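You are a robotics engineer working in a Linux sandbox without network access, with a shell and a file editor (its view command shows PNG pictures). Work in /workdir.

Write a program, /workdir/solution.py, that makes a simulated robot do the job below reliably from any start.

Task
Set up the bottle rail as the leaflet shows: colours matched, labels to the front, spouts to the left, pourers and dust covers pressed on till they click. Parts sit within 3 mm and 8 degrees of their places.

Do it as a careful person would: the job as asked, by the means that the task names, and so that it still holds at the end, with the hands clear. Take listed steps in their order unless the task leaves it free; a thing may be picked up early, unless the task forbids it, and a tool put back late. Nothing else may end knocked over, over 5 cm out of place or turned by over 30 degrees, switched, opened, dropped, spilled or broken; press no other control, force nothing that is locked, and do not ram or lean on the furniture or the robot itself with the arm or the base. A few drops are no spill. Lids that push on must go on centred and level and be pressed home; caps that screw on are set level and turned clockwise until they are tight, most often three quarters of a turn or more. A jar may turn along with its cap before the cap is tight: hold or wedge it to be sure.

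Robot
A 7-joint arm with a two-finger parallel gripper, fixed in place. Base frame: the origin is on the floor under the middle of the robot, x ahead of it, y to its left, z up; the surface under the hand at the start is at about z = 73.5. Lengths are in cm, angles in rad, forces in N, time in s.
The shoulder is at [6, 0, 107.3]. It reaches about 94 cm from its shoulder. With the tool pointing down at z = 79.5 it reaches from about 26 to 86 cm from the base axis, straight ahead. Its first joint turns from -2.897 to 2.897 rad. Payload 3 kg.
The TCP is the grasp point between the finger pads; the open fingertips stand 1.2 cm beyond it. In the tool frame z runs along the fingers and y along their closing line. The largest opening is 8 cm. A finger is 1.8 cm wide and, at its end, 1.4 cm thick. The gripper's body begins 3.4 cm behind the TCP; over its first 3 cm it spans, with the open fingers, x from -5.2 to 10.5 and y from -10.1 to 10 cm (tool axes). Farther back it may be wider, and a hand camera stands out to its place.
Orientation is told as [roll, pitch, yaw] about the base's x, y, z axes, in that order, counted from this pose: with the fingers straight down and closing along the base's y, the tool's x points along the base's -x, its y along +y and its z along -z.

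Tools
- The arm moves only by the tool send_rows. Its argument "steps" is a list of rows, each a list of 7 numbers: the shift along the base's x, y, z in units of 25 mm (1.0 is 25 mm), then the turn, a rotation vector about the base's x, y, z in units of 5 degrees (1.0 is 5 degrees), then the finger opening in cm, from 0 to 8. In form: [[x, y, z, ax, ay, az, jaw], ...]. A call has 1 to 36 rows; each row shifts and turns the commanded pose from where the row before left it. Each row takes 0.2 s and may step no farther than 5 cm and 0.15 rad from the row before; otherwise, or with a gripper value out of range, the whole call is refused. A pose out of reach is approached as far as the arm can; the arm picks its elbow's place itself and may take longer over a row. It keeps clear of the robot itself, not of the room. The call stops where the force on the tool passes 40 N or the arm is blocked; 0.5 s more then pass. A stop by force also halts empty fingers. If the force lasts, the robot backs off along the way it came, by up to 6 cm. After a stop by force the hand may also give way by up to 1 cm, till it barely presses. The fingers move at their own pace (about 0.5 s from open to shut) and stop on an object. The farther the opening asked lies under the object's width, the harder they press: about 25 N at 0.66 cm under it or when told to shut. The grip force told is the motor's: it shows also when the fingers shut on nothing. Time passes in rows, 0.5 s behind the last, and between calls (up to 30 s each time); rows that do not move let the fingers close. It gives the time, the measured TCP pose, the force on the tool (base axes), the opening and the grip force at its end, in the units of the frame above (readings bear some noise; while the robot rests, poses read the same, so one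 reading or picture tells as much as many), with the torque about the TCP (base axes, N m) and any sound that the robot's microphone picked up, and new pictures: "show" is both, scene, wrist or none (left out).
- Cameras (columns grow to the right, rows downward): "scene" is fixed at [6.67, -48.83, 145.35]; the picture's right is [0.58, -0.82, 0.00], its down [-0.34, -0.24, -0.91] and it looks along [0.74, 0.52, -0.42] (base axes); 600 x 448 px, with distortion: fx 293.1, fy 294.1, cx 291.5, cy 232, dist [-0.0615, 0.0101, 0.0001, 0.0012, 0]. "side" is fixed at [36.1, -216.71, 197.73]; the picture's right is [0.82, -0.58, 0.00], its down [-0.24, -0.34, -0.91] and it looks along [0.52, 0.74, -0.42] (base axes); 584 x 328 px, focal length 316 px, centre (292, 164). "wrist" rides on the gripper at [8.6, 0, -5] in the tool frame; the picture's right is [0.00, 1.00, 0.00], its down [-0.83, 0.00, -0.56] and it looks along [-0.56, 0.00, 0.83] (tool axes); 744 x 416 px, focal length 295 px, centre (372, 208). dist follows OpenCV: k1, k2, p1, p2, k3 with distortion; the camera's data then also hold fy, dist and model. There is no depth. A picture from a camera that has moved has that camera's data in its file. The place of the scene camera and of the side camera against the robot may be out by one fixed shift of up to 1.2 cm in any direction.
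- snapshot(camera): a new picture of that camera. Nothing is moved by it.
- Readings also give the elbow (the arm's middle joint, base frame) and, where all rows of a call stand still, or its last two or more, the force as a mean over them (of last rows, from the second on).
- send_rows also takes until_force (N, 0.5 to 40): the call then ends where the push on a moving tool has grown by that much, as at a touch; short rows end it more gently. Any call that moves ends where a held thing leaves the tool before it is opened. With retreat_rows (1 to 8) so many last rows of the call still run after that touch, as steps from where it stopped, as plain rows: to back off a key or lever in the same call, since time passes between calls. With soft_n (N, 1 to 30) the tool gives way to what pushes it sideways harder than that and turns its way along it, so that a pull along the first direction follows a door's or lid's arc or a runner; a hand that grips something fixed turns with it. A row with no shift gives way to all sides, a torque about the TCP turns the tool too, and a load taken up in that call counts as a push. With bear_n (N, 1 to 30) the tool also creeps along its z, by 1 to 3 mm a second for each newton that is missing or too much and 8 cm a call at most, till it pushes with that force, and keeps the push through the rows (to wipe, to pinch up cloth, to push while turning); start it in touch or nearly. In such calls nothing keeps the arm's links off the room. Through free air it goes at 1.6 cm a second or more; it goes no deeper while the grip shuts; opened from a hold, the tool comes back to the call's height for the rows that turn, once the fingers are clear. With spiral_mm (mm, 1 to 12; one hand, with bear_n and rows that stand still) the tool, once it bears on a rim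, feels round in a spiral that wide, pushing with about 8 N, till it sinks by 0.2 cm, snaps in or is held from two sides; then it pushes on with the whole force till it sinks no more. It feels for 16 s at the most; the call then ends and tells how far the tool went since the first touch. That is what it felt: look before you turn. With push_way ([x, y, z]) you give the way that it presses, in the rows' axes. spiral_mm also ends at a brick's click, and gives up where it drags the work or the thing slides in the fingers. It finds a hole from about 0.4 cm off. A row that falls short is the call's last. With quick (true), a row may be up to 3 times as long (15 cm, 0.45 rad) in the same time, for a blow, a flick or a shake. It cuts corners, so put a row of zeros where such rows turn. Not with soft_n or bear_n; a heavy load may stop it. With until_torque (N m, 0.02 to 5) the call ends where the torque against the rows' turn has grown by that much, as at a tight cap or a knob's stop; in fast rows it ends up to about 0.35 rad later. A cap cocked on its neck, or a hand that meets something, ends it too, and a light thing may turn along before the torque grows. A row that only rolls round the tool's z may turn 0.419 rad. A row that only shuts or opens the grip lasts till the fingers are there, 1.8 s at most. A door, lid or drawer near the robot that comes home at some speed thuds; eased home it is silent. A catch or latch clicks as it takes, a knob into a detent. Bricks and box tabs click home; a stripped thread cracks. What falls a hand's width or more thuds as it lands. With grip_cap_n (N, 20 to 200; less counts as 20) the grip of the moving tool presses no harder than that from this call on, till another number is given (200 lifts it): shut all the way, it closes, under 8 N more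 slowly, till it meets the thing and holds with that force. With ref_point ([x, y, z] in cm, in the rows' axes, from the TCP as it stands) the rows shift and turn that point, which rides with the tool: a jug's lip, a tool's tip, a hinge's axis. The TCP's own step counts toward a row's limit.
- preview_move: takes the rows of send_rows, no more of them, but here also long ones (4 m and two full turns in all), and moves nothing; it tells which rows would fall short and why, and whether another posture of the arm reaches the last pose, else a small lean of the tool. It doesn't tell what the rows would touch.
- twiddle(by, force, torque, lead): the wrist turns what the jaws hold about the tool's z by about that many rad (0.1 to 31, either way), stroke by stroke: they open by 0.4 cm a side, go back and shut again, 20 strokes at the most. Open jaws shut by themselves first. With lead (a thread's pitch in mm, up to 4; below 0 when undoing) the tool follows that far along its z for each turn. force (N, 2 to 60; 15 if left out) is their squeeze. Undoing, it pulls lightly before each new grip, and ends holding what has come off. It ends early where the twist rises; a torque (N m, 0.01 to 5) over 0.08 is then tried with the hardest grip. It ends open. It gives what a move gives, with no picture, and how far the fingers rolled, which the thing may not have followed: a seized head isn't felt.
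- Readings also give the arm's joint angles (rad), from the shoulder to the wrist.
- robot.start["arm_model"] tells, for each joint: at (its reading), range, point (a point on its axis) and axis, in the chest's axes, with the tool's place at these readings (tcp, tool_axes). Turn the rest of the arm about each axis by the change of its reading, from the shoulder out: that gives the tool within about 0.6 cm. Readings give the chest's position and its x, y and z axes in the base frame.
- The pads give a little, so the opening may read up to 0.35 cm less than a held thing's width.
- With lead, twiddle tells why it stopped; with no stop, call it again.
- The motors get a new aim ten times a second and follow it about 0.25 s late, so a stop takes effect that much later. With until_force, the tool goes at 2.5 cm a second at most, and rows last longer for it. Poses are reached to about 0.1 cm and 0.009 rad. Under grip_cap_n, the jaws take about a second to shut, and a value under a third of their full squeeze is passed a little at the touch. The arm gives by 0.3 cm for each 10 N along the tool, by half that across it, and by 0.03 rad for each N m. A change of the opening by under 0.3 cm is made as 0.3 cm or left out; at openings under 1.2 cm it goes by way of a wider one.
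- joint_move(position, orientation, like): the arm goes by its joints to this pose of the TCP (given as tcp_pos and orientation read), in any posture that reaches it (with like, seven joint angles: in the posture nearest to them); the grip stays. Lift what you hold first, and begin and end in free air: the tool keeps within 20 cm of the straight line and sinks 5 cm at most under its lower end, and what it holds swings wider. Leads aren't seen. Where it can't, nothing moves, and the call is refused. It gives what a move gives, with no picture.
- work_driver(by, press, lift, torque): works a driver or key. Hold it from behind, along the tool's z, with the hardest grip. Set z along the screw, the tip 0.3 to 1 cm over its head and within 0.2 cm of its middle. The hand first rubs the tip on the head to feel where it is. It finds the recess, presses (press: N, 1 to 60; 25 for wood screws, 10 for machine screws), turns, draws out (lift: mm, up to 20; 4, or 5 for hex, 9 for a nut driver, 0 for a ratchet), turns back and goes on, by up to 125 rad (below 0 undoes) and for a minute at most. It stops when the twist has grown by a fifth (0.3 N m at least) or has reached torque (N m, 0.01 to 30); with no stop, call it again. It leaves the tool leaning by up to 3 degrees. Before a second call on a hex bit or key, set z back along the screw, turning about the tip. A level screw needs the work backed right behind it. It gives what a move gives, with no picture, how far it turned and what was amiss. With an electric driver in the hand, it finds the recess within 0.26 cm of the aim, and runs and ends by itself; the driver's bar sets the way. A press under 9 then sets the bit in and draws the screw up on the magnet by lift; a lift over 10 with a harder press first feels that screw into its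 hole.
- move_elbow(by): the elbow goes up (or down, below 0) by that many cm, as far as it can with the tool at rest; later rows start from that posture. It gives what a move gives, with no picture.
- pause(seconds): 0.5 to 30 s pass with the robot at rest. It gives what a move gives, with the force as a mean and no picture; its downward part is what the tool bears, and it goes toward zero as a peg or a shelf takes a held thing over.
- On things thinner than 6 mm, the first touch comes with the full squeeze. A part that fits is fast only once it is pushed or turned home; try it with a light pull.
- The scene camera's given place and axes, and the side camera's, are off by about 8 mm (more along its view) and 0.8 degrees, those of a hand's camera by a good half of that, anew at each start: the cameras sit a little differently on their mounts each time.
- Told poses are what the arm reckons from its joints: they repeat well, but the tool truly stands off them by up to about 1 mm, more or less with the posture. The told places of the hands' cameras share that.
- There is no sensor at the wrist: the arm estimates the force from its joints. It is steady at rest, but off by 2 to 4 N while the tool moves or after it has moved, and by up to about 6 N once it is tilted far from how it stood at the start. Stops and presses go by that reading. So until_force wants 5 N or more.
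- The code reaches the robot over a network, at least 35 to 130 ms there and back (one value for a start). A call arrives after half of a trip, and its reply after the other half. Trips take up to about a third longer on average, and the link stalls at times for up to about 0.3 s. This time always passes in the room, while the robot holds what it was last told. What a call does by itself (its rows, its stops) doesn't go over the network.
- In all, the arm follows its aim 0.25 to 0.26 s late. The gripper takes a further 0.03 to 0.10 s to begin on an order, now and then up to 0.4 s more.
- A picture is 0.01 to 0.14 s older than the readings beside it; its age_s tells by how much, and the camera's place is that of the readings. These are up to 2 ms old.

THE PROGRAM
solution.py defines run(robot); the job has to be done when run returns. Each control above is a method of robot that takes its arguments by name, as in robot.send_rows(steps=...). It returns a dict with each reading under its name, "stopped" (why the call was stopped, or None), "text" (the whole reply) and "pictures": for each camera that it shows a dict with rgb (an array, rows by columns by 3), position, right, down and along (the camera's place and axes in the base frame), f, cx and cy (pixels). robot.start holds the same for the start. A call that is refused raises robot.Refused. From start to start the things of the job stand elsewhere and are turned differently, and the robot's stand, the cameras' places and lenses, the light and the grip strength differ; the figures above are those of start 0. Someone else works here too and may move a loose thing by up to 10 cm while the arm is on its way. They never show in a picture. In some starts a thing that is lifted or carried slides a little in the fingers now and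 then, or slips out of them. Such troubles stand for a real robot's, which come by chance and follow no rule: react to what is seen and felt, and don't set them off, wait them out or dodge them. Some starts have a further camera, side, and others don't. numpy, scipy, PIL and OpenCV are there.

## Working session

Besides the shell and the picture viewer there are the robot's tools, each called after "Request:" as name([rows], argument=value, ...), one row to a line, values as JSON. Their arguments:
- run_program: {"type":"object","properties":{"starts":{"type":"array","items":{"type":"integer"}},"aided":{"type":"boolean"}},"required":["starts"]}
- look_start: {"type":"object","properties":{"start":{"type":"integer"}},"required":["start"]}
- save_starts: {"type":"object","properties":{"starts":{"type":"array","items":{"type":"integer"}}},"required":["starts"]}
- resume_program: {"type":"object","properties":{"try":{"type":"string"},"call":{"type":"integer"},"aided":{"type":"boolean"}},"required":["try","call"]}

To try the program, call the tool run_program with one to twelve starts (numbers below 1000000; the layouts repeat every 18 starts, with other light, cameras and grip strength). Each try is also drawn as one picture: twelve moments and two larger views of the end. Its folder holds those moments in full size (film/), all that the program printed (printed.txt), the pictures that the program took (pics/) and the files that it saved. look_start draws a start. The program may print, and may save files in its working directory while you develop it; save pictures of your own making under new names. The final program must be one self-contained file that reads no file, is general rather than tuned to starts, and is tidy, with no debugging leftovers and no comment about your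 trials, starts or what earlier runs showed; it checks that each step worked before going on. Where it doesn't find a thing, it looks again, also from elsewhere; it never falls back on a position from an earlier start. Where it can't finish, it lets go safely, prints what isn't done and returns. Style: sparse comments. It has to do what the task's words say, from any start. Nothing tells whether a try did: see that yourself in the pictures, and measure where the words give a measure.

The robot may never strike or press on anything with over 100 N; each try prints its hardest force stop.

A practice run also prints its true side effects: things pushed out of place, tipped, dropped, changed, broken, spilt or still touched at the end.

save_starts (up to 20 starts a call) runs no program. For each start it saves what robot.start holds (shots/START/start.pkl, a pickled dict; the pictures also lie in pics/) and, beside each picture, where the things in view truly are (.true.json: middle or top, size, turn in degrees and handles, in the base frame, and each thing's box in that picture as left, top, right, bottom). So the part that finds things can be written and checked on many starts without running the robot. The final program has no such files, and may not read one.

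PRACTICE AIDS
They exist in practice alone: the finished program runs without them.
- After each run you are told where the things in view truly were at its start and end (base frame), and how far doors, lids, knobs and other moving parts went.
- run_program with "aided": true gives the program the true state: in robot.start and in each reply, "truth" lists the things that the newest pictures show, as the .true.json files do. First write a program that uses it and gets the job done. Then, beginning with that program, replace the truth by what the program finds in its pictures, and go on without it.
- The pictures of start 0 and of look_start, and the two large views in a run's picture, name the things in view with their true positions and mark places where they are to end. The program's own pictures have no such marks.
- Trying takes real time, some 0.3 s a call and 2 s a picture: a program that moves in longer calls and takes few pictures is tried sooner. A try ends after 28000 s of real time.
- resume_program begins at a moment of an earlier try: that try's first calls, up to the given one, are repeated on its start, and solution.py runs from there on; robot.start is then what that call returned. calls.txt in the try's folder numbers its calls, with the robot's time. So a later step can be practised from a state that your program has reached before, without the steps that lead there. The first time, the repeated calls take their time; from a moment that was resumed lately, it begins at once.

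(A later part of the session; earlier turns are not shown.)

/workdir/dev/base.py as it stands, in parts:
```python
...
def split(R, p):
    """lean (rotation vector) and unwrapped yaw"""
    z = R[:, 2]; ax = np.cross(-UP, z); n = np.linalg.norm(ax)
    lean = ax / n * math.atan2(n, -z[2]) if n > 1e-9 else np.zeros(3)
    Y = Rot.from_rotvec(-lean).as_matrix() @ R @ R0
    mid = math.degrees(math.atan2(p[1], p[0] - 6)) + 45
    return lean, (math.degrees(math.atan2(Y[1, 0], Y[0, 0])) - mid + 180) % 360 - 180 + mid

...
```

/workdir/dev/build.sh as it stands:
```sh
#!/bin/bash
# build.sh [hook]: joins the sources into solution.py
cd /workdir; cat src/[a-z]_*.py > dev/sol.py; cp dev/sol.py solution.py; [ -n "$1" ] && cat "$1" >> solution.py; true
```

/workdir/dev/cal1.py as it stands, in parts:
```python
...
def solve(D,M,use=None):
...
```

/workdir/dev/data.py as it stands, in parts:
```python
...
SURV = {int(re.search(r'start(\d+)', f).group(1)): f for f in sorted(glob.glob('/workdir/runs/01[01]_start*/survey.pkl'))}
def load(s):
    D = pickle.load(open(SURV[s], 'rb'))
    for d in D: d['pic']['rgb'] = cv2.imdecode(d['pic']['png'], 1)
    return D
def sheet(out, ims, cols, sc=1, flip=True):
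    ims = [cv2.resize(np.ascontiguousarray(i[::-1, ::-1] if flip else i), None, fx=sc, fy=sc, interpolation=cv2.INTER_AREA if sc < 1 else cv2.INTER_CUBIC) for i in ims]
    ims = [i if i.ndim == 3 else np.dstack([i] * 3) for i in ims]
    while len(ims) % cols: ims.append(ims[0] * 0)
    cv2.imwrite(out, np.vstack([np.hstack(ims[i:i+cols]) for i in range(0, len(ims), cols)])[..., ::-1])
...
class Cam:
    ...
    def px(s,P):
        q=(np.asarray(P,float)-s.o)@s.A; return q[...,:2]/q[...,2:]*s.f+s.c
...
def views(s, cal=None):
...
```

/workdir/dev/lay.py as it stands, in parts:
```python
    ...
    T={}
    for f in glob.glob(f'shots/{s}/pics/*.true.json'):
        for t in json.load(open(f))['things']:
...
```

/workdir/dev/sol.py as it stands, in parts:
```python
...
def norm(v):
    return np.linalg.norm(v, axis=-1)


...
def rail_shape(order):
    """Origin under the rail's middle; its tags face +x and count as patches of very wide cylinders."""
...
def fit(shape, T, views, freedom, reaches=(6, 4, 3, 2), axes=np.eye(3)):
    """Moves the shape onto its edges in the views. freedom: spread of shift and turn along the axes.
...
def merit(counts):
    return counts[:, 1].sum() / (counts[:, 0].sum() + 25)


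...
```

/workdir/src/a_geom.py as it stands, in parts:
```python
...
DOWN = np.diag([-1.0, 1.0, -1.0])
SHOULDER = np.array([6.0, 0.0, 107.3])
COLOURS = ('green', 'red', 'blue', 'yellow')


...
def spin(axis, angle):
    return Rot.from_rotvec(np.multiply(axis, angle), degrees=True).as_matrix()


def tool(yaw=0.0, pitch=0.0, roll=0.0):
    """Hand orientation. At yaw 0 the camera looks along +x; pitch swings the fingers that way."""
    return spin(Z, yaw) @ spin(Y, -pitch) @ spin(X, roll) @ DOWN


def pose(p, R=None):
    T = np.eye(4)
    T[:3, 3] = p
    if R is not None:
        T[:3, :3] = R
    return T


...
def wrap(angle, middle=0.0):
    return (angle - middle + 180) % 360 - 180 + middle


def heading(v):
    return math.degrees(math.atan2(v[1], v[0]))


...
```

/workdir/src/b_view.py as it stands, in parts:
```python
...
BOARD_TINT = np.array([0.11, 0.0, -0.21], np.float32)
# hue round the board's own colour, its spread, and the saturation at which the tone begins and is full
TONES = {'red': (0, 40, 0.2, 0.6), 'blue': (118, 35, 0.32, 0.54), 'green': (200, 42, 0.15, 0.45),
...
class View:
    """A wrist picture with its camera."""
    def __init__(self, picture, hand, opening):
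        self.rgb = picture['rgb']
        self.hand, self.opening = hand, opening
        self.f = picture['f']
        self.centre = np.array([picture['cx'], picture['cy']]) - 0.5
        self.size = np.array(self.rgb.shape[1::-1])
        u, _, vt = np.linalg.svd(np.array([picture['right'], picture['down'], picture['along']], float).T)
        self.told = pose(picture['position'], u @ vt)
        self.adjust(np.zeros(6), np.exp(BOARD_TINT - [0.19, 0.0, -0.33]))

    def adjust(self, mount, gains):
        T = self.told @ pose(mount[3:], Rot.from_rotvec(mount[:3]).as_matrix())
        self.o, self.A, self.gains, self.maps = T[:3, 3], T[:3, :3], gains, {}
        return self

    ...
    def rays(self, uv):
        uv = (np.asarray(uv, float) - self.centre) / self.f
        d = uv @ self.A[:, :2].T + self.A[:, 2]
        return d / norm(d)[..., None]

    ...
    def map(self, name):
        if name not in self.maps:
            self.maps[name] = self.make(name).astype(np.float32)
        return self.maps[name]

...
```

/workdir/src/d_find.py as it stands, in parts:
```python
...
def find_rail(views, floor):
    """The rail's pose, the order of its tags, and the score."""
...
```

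```bash
cd /workdir; python3 - <<'E'
import sys; sys.path.insert(0,'dev')
from data import *
import json,glob
for s in range(18):
    T={}
    for f in glob.glob(f'shots/{s}/pics/*.true.json'):
        for t in json.load(open(f))['things']:
            T[(t['name'],tuple(t['centre']))]=t
    red=[t for t in T.values() if 'cover' in t['name'] and t['tilt']<10]
    o=f'{s}: '
    for key in ('bottle','ring','pourer','cover'):
        o+=' '+key[0].upper()+':'+' '.join(f"{t['name'].replace('house ','').split()[0][:1]}({t['centre'][0]:.0f},{t['centre'][1]:.0f}{','+str(int(t['yaw'])) if key=='bottle' or t['tilt']>20 else ''}{'L' if t['tilt']>20 else ''})" for t in T.values() if key in t['name'] and (key in('bottle','ring') or t['tilt']>20))
    print(o)
D,V=views(0)
sheet('v/a.png',[V[i].rgb for i in (3,5,6,8)],2,1.0)
E
```

```text
0:  B:g(69,-13,-78) r(60,-8,-110) v(69,-3,-65) t(60,-18,-98) R:g(60,44) r(72,51) b(61,23) y(59,55) P:b(52,58,-164L) C:d(50,-5,87L)
1:  B:g(75,-17,88) r(66,-13,-110) v(74,-8,-65) t(66,-24,-48) R:g(67,51) r(80,40) b(67,20) y(66,33) P: C:d(56,-2,46L)
2:  B:g(69,-8,-78) r(60,-1,99) v(69,2,-65) t(60,-13,-98) R:g(68,47) r(71,59) b(74,42) y(45,63) P: C:
3:  B:g(69,-12,-176) r(60,-8,-110) v(70,-2,-99) t(60,-18,-98) R:g(59,43) r(71,57) b(71,41) y(46,58) P:b(56,60,64L) C:
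4:  B:g(68,-14,-161) r(59,-8,-165) v(69,-3,-65) t(60,-19,78) R:g(63,52) r(70,53) b(68,40) y(60,33) P:b(53,59,45L) C:d(50,-13,127L)
5:  B:g(69,-23,-78) r(60,-18,-110) v(69,-13,-65) t(60,-28,-98) R:g(62,27) r(69,45) b(69,28) y(59,36) P: C:d(49,-8,1L) d(51,-18,0L) d(51,-25,-128L)
6:  B:g(74,-13,-78) r(66,-8,-110) v(74,-3,-65) t(65,-19,134) R:g(70,59) r(77,48) b(68,27) y(65,52) P:b(57,59,146L) C:
7:  B:g(69,-13,-78) r(60,-8,-110) v(69,-3,-65) t(60,-18,-98) R:g(59,57) r(75,43) b(74,49) y(66,59) P: C:
8:  B:g(74,-13,-78) r(66,-8,-110) v(74,-3,-65) t(66,-18,-98) R:g(69,58) r(74,46) b(76,37) y(68,35) P:g(59,52,-141L) b(59,60,-35L) C:
9:  B:g(69,-13,-78) r(60,-8,-110) v(69,-3,-65) t(60,-18,-98) R:g(66,60) r(70,50) b(73,42) y(63,52) P:b(54,58,30L) y(56,35,-57L) C:
10:  B:g(69,-13,-78) r(60,-8,-110) v(69,-3,-65) t(60,-18,-98) R:g(59,39) r(73,48) b(72,42) P: C:d(53,10,73L)
11:  B:g(69,-18,-78) r(60,-13,-110) v(69,-8,-65) t(60,-23,-98) R:g(62,29) r(74,51) b(61,17) y(64,55) P: C:d(51,2,-152L)
12:  B:g(69,-13,-78) r(59,-10,60) v(69,-3,-65) t(59,-18,-70) R:g(60,58) r(69,54) b(61,24) y(47,60) P: C:d(49,-13,-160L)
13:  B:g(69,-13,-78) r(60,-8,-110) v(69,-3,-65) t(60,-18,-98) R:g(63,59) r(62,19) b(74,56) y(59,44) P: C:
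14:  B:g(69,-13,-78) r(60,-8,-110) v(71,-5,-97) t(60,-18,-98) R:g(59,33) r(69,55) b(74,42) y(61,48) P:g(59,43,-35L) C:d(53,-5,165L)
15:  B:g(69,-13,-78) r(60,-7,62) v(69,-3,-65) t(60,-18,-98) R:g(60,50) r(73,46) b(71,39) y(66,57) P:b(52,58,155L) C:d(49,10,-53L) d(49,-6,-17L) d(50,-12,-51L)
16:  B:g(70,-13,106) r(59,-7,-33) v(69,-3,-65) t(60,-18,-98) R:g(58,36) r(76,54) b(71,38) y(46,58) P:b(53,58,-64L) C:d(52,6,-68L) d(50,-4,-70L)
17:  B:g(69,-23,-78) r(60,-16,70) v(69,-13,-65) t(60,-28,-98) R:g(60,49) r(71,34) b(72,45) y(61,38) P:g(56,35,-44L) C:d(53,-8,-54L)
```

View /workdir/v/a.png

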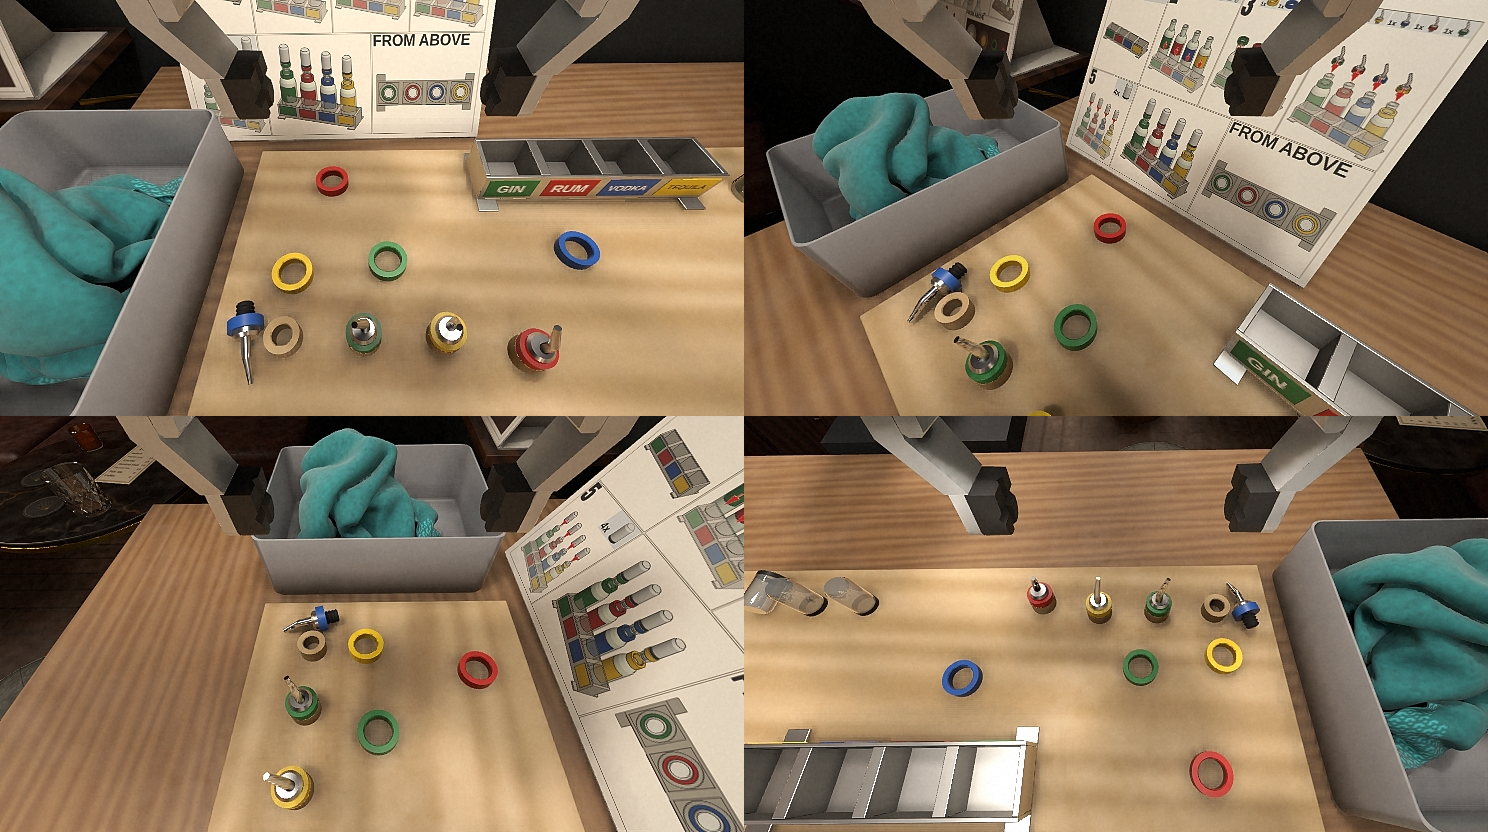

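```bash
cd /workdir; cat > dev/tri.py <<'E'
import sys; sys.path.insert(0,'/workdir/dev')
from data import *; import sol
np.set_printoptions(precision=2,suppress=True,linewidth=200)
def tri(V,obs):
    A=np.zeros((3,3)); b=np.zeros(3)
    for i,u,v in obs:
        d=V[i].rays([743-u,415-v]); M=np.eye(3)-np.outer(d,d); A+=M; b+=M@V[i].o
    P=np.linalg.solve(A,b)
    return P,[round(float(np.linalg.norm(V[i].px(P)-[743-u,415-v])),1) for i,u,v in obs]
E
python3 - <<'E'
import sys; sys.path.insert(0,'dev')
from tri import *
D,V=views(0)
print('rim far',tri(V,[(3,213,112),(5,316,123),(6,505,122)]))
print('rim near',tri(V,[(5,53,250),(6,256,122),(8,568,107)]))
print('bot far',tri(V,[(3,243,168),(6,487,175)]))
print('bot near',tri(V,[(5,118,297),(6,275,176),(8,531,154)]))
print('leaflet bottom right',tri(V,[(3,478,136),(5,558,285)]))
print('leaflet bottom left',tri(V,[(5,321,143),(6,533,197)]))
sheet('v/a.png',[V[i].rgb for i in (1,4,13,16)],2,1.0)
E
```

```text
rim far (array([75.38, 64.45, 83.14]), [0.5, 1.9, 2.1])
rim near (array([45.86, 64.64, 82.94]), [3.4, 3.3, 1.2])
bot far (array([76.99, 65.5 , 72.  ]), [1.0, 1.0])
bot near (array([45.85, 64.67, 73.71]), [0.8, 1.4, 0.9])
leaflet bottom right (array([80.36, 30.32, 74.9 ]), [1.1, 1.5])
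leaflet bottom left (array([63.99, 43.66, 96.11]), [38.9, 58.2])
```

View /workdir/v/a.png

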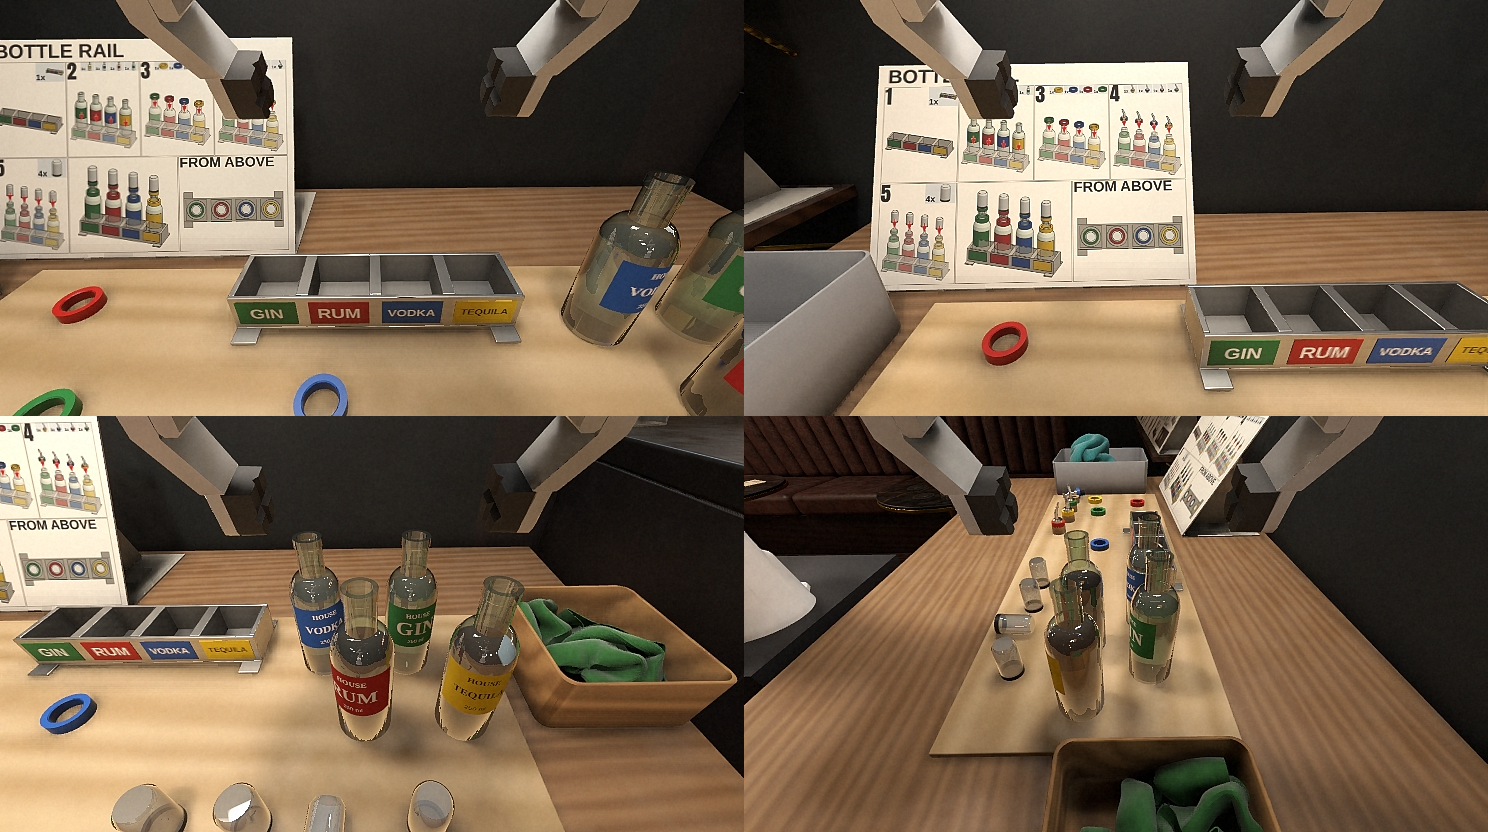

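```bash
cd /workdir; python3 - <<'E'
import sys; sys.path.insert(0,'dev')
from tri import *
D,V=views(0)
print('leaflet top right',tri(V,[(1,292,38),(4,443,62)]))
print('leaflet bottom right',tri(V,[(3,478,136),(4,451,286),(1,295,252)]))
ims=[]
for s in sorted(SURV):
    D,V=views(s); sh=D[1]['sh']; v=V[6]; im=v.rgb.copy()
    def line(a,b,c):
        P=np.linspace(np.array(a,float),np.array(b,float),20)+sh
        for q in v.px(P): cv2.circle(im,(int(q[0]),int(q[1])),2,c,-1)
    line((45.8,64.6,83.1),(75.4,64.6,83.1),(255,0,0)); line((45.8,64.6,73.5),(75.4,64.6,73.5),(255,0,0)); line((80.3,20,74.4),(80.3,66,74.4),(0,0,255))
    im=np.ascontiguousarray(im[::-1,::-1][0:300,150:700]); cv2.putText(im,str(s),(5,25),0,0.9,(255,255,255),2); ims.append(im)
sheet('v/a.png',ims,4,0.7,flip=False)
E
```

```text
leaflet top right (array([96.21, 30.21, 99.95]), [0.4, 0.3])
leaflet bottom right (array([81.01, 30.05, 74.09]), [1.1, 2.7, 1.9])
```

View /workdir/v/a.png

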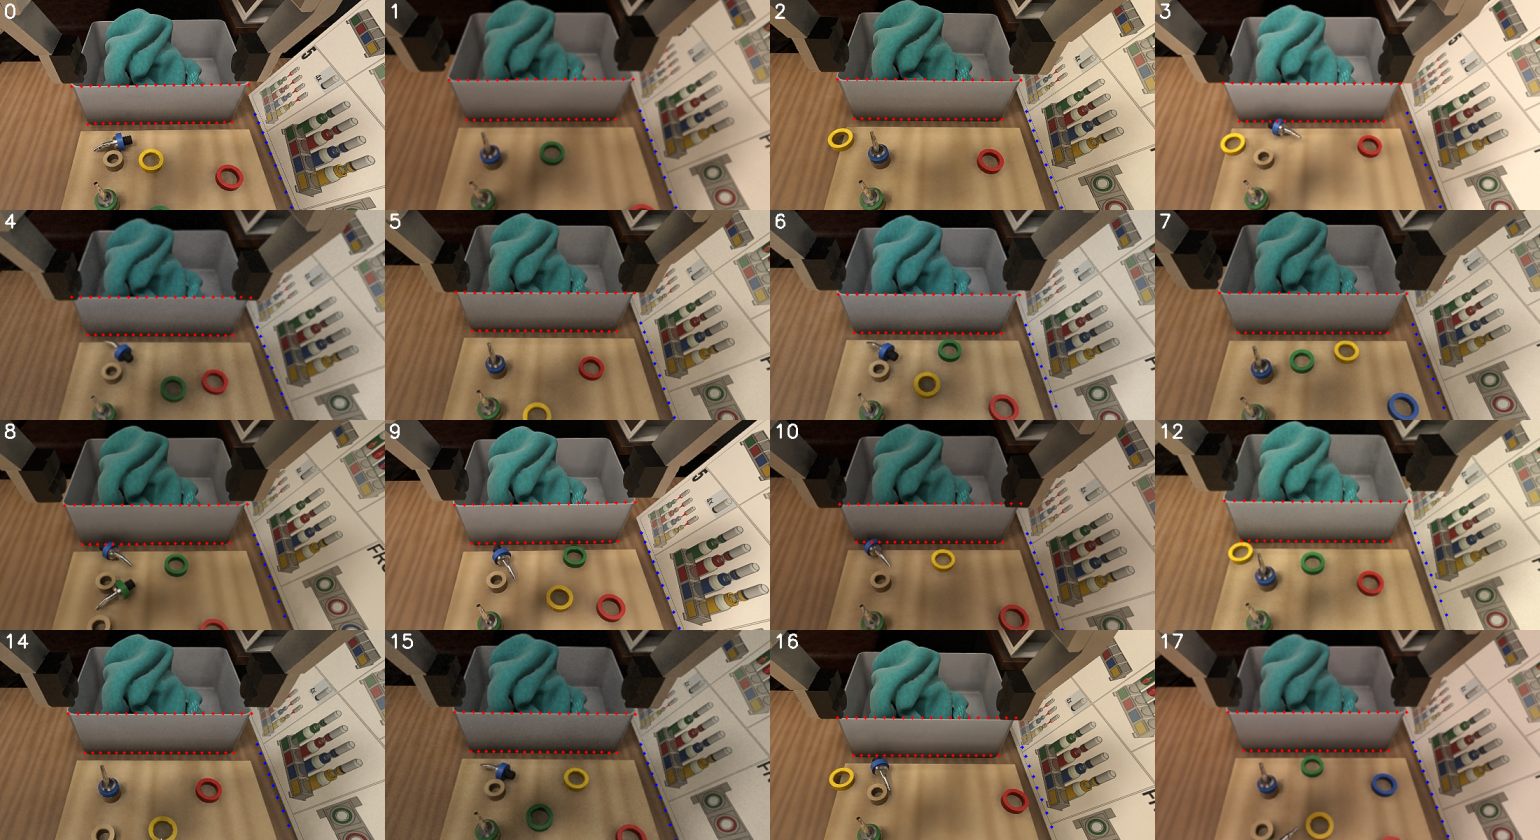

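```bash
cd /workdir; python3 - <<'E'
import pickle,numpy as np,json,glob
np.set_printoptions(precision=2,suppress=True,linewidth=200)
for s in range(18):
    d=pickle.load(open(f'shots/{s}/start.pkl','rb')); m=d['arm_model']
    if s==0: print(m)
    T={}
    for f in glob.glob(f'shots/{s}/pics/*.true.json'):
        for t in json.load(open(f))['things']: T[t['name']]=t
    sh=np.array(d['chest position'])+[6,0,0]
    far=max((t for t in T.values()),key=lambda t:np.linalg.norm(np.array(t['centre'])-sh))
    print(s,d['chest position'],d['tcp_pos'],far['name'],far['centre'],round(np.linalg.norm(np.array(far['centre'])-sh),1))
E
```

```text
{'at': [0.30473, -0.34627, 0.01082, 2.4747, 0.00401, 1.01299, 0.31259], 'range': [[-2.86234, 2.86234], [-1.72788, 1.72788], [-2.86234, 2.86234], [0.10472, 3.03687], [-2.86234, 2.86234], [-0.57596, 3.12414], [-3.64774, 2.07694]], 'point': [[6.0, 0.0, 0.0], [6.0, 0.0, 0.0], [-4.23, -3.22, 29.72], [3.15, -0.8, 32.52], [38.29, 10.59, 19.2], [38.29, 10.59, 19.2], [46.67, 13.3, 8.5]], 'axis': [[0.0, 0.0, 1.0], [-0.3001, 0.9539, 0.0], [-0.3237, -0.1019, 0.9406], [-0.3098, 0.9508, -0.0037], [0.8074, 0.261, -0.5292], [-0.3077, 0.9515, -0.0002], [0.0002, -0.0002, -1.0]], 'slides': [False, False, False, False, False, False, False], 'tcp': [46.67, 13.3, -1.5], 'tool_axes': [[-1.0, -0.0003, -0.0002], [-0.0003, 1.0, -0.0002], [0.0002, -0.0002, -1.0]]}
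0 [0.01, -0.0, 107.29] [46.67, 13.3, 105.81] red neck ring [71.6, 51.3, 75.0] 89.3
1 [0.0, -0.01, 107.31] [39.26, 15.25, 102.52] red neck ring [79.8, 39.8, 75.0] 89.9
2 [-0.02, -0.0, 107.3] [45.15, 0.0, 107.14] red neck ring [70.8, 59.2, 75.0] 93.5
3 [0.0, -0.01, 107.3] [35.24, 33.37, 109.42] red neck ring [71.0, 57.3, 75.0] 92.5
4 [-0.0, 0.02, 107.32] [44.95, 25.11, 101.03] red neck ring [69.6, 53.1, 75.0] 88.9
5 [-0.0, 0.01, 107.3] [32.49, -29.71, 99.92] red neck ring [68.6, 44.8, 75.0] 83.5
6 [0.02, -0.0, 107.3] [43.4, 10.48, 104.08] green neck ring [69.5, 59.0, 75.0] 92.5
7 [-0.01, -0.0, 107.33] [42.83, -5.1, 107.32] yellow neck ring [66.4, 58.9, 75.0] 90.4
8 [-0.01, 0.01, 107.31] [40.07, 8.84, 107.94] green neck ring [69.3, 58.2, 75.0] 91.9
9 [0.01, -0.01, 107.3] [25.25, 38.61, 100.95] green neck ring [66.0, 59.8, 75.0] 90.7
10 [-0.01, -0.0, 107.31] [44.08, -11.43, 106.07] red neck ring [73.3, 48.2, 75.0] 88.9
11 [0.0, -0.01, 107.31] [42.54, -23.35, 102.72] red neck ring [74.3, 50.6, 75.0] 90.9
12 [-0.0, -0.01, 107.28] [37.11, 41.88, 106.23] red neck ring [69.4, 54.2, 75.0] 89.4
13 [0.01, 0.0, 107.29] [36.25, 32.28, 109.97] blue neck ring [74.2, 55.6, 75.0] 93.7
14 [-0.0, 0.01, 107.32] [50.19, -3.28, 106.79] red neck ring [68.8, 55.0, 75.0] 89.5
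15 [0.0, 0.01, 107.31] [21.37, 30.76, 104.63] yellow neck ring [66.2, 56.9, 75.0] 88.9
16 [0.02, -0.01, 107.29] [39.48, 23.36, 101.84] red neck ring [75.5, 53.5, 75.0] 93.5
17 [0.0, -0.0, 107.32] [44.48, -8.61, 108.16] blue neck ring [72.3, 45.4, 75.0] 86.6
```

```bash
cd /workdir; cat > src/e_arm.py <<'E'
# ---------------------------------------------------------------- the arm

class Trouble(Exception):
    """A step went wrong; a fresh look and another go may cure it."""


def raised(T, by):
    return pose(T[:3, 3] + by * Z, T[:3, :3])


def lean_and_yaw(T):
    """Splits a hand orientation; the yaw is counted so that it never passes the last joint's stop."""
    axis = np.cross(-Z, T[:3, 2])
    lean = axis / (norm(axis) + 1e-12) * math.degrees(math.atan2(norm(axis), -T[2, 2]))
    yaw = heading((spin(lean, -1) @ T[:3, :3] @ DOWN)[:, 0])
    return lean, wrap(yaw, heading(T[:3, 3] - SHOULDER) + 45)


def line(a, b, step=4.0):
    """Poses from a (left out) to b, one for each row."""
    (lean_a, yaw_a), (lean_b, yaw_b) = lean_and_yaw(a), lean_and_yaw(b)
    shift, lean, yaw = b[:3, 3] - a[:3, 3], lean_b - lean_a, yaw_b - yaw_a
    n = math.ceil(max(1, norm(shift) / step, math.hypot(norm(lean), yaw) / 7))
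    return [pose(a[:3, 3] + shift * t, spin(lean_a + lean * t, 1) @ tool(yaw_a + yaw * t))
            for t in np.arange(1, n + 1) / n]


def in_reach(T):
    """Rough test of the arm's stretch and of the stops of its wrist joints."""
    z = T[:3, 2]
    wrist = T[:3, 3] - FLANGE * z - SHOULDER
    across = wrist - (wrist @ z) * z
    wrist = wrist - WRIST_OFFSET * across / norm(across)
    span, out = norm(wrist), np.r_[wrist[:2], 0] / norm(wrist[:2])
    if not 22 < span < UPPER_ARM + FOREARM - 0.25:
        return False
    forearm = math.asin(wrist[2] / span) - math.acos((FOREARM ** 2 + span ** 2 - UPPER_ARM ** 2) / (2 * FOREARM * span))
    bend = math.degrees(forearm - math.atan2(z[2], z @ out))
    return bend > -14 and -110 < lean_and_yaw(T)[1] - heading(T[:3, 3] - SHOULDER) < 198


class Arm:
    def __init__(self, robot):
        self.robot, self.jaw, self.clicked = robot, 8.0, False
        self.mount, self.gains = np.zeros(6), USUAL_GAINS
        self.read(robot.start)

    def read(self, reply):
        self.T = pose(reply['tcp_pos'], Rot.from_euler('xyz', reply['orientation']).as_matrix() @ DOWN)
        self.opening, self.force = reply['opening'], np.array(reply['wrist_force'])
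        self.clicked |= any(word in str(reply.get('heard')) for word in ('snap', 'click'))

    def rows(self, poses):
        return [[*map(float, (b[:3, 3] - a[:3, 3]) / 2.5),
                 *map(float, Rot.from_matrix(b[:3, :3] @ a[:3, :3].T).as_rotvec(degrees=True) / 5), float(self.jaw)]
                for a, b in zip([self.T] + poses, poses)]

    def follow(self, poses, **options):
        """Sends the poses as rows; False if the arm was stopped on the way."""
        rows = self.rows(poses)
        for i in range(0, len(rows), 36):
            reply = self.robot.send_rows(steps=rows[i:i + 36], **options)
            self.read(reply)
            if reply['stopped'] or any(key.startswith('out of reach') for key in reply):
                return False
        return True

    def through(self, *stops, step=4.0):
        poses = []
        for a, b in zip((self.T,) + stops, stops):
            if norm(b[:3, 3] - a[:3, 3]) > 0.01 or abs(b - a).max() > 0.001:
                poses += line(a, b, step) + [b]
        if not self.follow(poses):
            raise Trouble('the arm was stopped on its way')

    def exactly(self, T):
        for _ in range(3):
            self.through(T)
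            if norm(self.T[:3, 3] - T[:3, 3]) < 0.04 and abs(self.T - T)[:3, :3].max() < 0.004:
                break

    def feel(self, T, force=6.0, step=0.3):
        """Goes toward T; True if it touched something first."""
        return not self.follow(line(self.T, T, step), until_force=force)

    def grip(self, opening):
        self.jaw = min(max(opening, 0.0), 8.0)
        self.follow([self.T])

    def look(self):
        picture = self.robot.snapshot(camera='wrist')['pictures']['wrist']
        return View(picture, self.T, self.opening).adjust(self.mount, self.gains)

    def can_reach(self, *stops):
        poses = [T for a, b in zip((self.T,) + stops, stops) for T in line(a, b, 40)[3::4] + [b]]
        try:
            return 'every row is in reach' in self.robot.preview_move(steps=self.rows(poses))
        except self.robot.Refused:
            return False


E
python3 - <<'E'
import re
s=open('/workdir/src/a_geom.py').read()
s=s.replace("SHOULDER = np.array([6.0, 0.0, 107.3])\n","SHOULDER = np.array([6.0, 0.0, 107.3])\nUPPER_ARM, FOREARM, WRIST_OFFSET, FLANGE = 32.66, 39.28, 8.8, 20.7\n")
open('/workdir/src/a_geom.py','w').write(s)
s=open('/workdir/src/b_view.py').read()
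s=s.replace("# hue round","USUAL_GAINS = np.array([0.92, 1.0, 1.13], np.float32)\n# hue round").replace("np.exp(BOARD_TINT - [0.19, 0.0, -0.33]))","USUAL_GAINS)")
open('/workdir/src/b_view.py','w').write(s)
E
grep -rh "in reach\|fall short" runs/00[3-9]*/printed.txt | cut -c1-400 | head -5; tail -c 300 src/d_find.py | cat -A | tail -4
python3 - <<'E'
import sys; sys.path.insert(0,'/workdir/dev')
import subprocess; subprocess.run('/workdir/dev/build.sh')
from data import *; from sol import *
np.set_printoptions(precision=2,suppress=True,linewidth=200)
for s in sorted(SURV):
    D,V=views(s); sh=D[1]['sh']
    R,n,m=find_rail([V[1]],74.4)
    T,c=fit(rail_shape(n),R,[V[i] for i in (0,1,3,4,12,13,18)],(1,1,1,0,0,5))
    print(s,T[:3,3]-sh-[71.8,19,74.4],round(wrap(heading(T[:3,0])-180),2),round(merit(c),2),end=' | ')
E
```

```text
{'stopped': None, 'text': 'would fall short: row 1 (row 1: the arm is stretched; short by 13.1 cm and 0.0 rad; no clear posture reaches the last pose from here)', 'would fall short': 'row 1 (row 1: the arm is stretched; short by 13.1 cm and 0.0 rad; no clear posture reaches the last pose from here)', 'pictures': {}}
{'stopped': None, 'text': 'every row is in reach', 'every row is in reach': '', 'pictures': {}}
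    top = (np.maximum(score - 0.85 * score.max(), 0) * (abs(wrap(angles - angles[score.argmax()])) < 25)) @ ways$
    return heading(top), score.max()$
$
$
0 [-0.01  0.05 -0.02] -0.03 0.85 | 1 [-0.   -0.1  -0.06] 0.04 0.92 | 2 [-0.08 -0.08 -0.11] -0.05 0.87 | 3 [-0.03  0.02  0.  ] 0.01 0.88 | 4 [-0.05  0.02  0.04] 0.01 0.9 | 5 [ 0.    0.03 -0.  ] -0.05 0.9 | 6 [-0.03  0.12 -0.06] 0.03 0.85 | 7 [-0.08 -0.07  0.02] -0.06 0.91 | 8 [-0.11  0.12 -0.07] 0.04 0.87 | 9 [-0.02 -0.15 -0.01] -0.03 0.86 | 10 [-0.14 -0.09 -0.04] -0.07 0.84 | 12 [-0.04 -0.01 -0.02] 0.01 0.87 | 14 [-0.15 -0.04  0.06] -0.01 0.9 | 15 [-0.07  0.01  0.01] 0.01 0.9 | 16 [-0.24 -0.11 -0.09] -0.04 0.86 | 17 [-0.11 -0.06 -0.02] -0.03 0.9 | 
```

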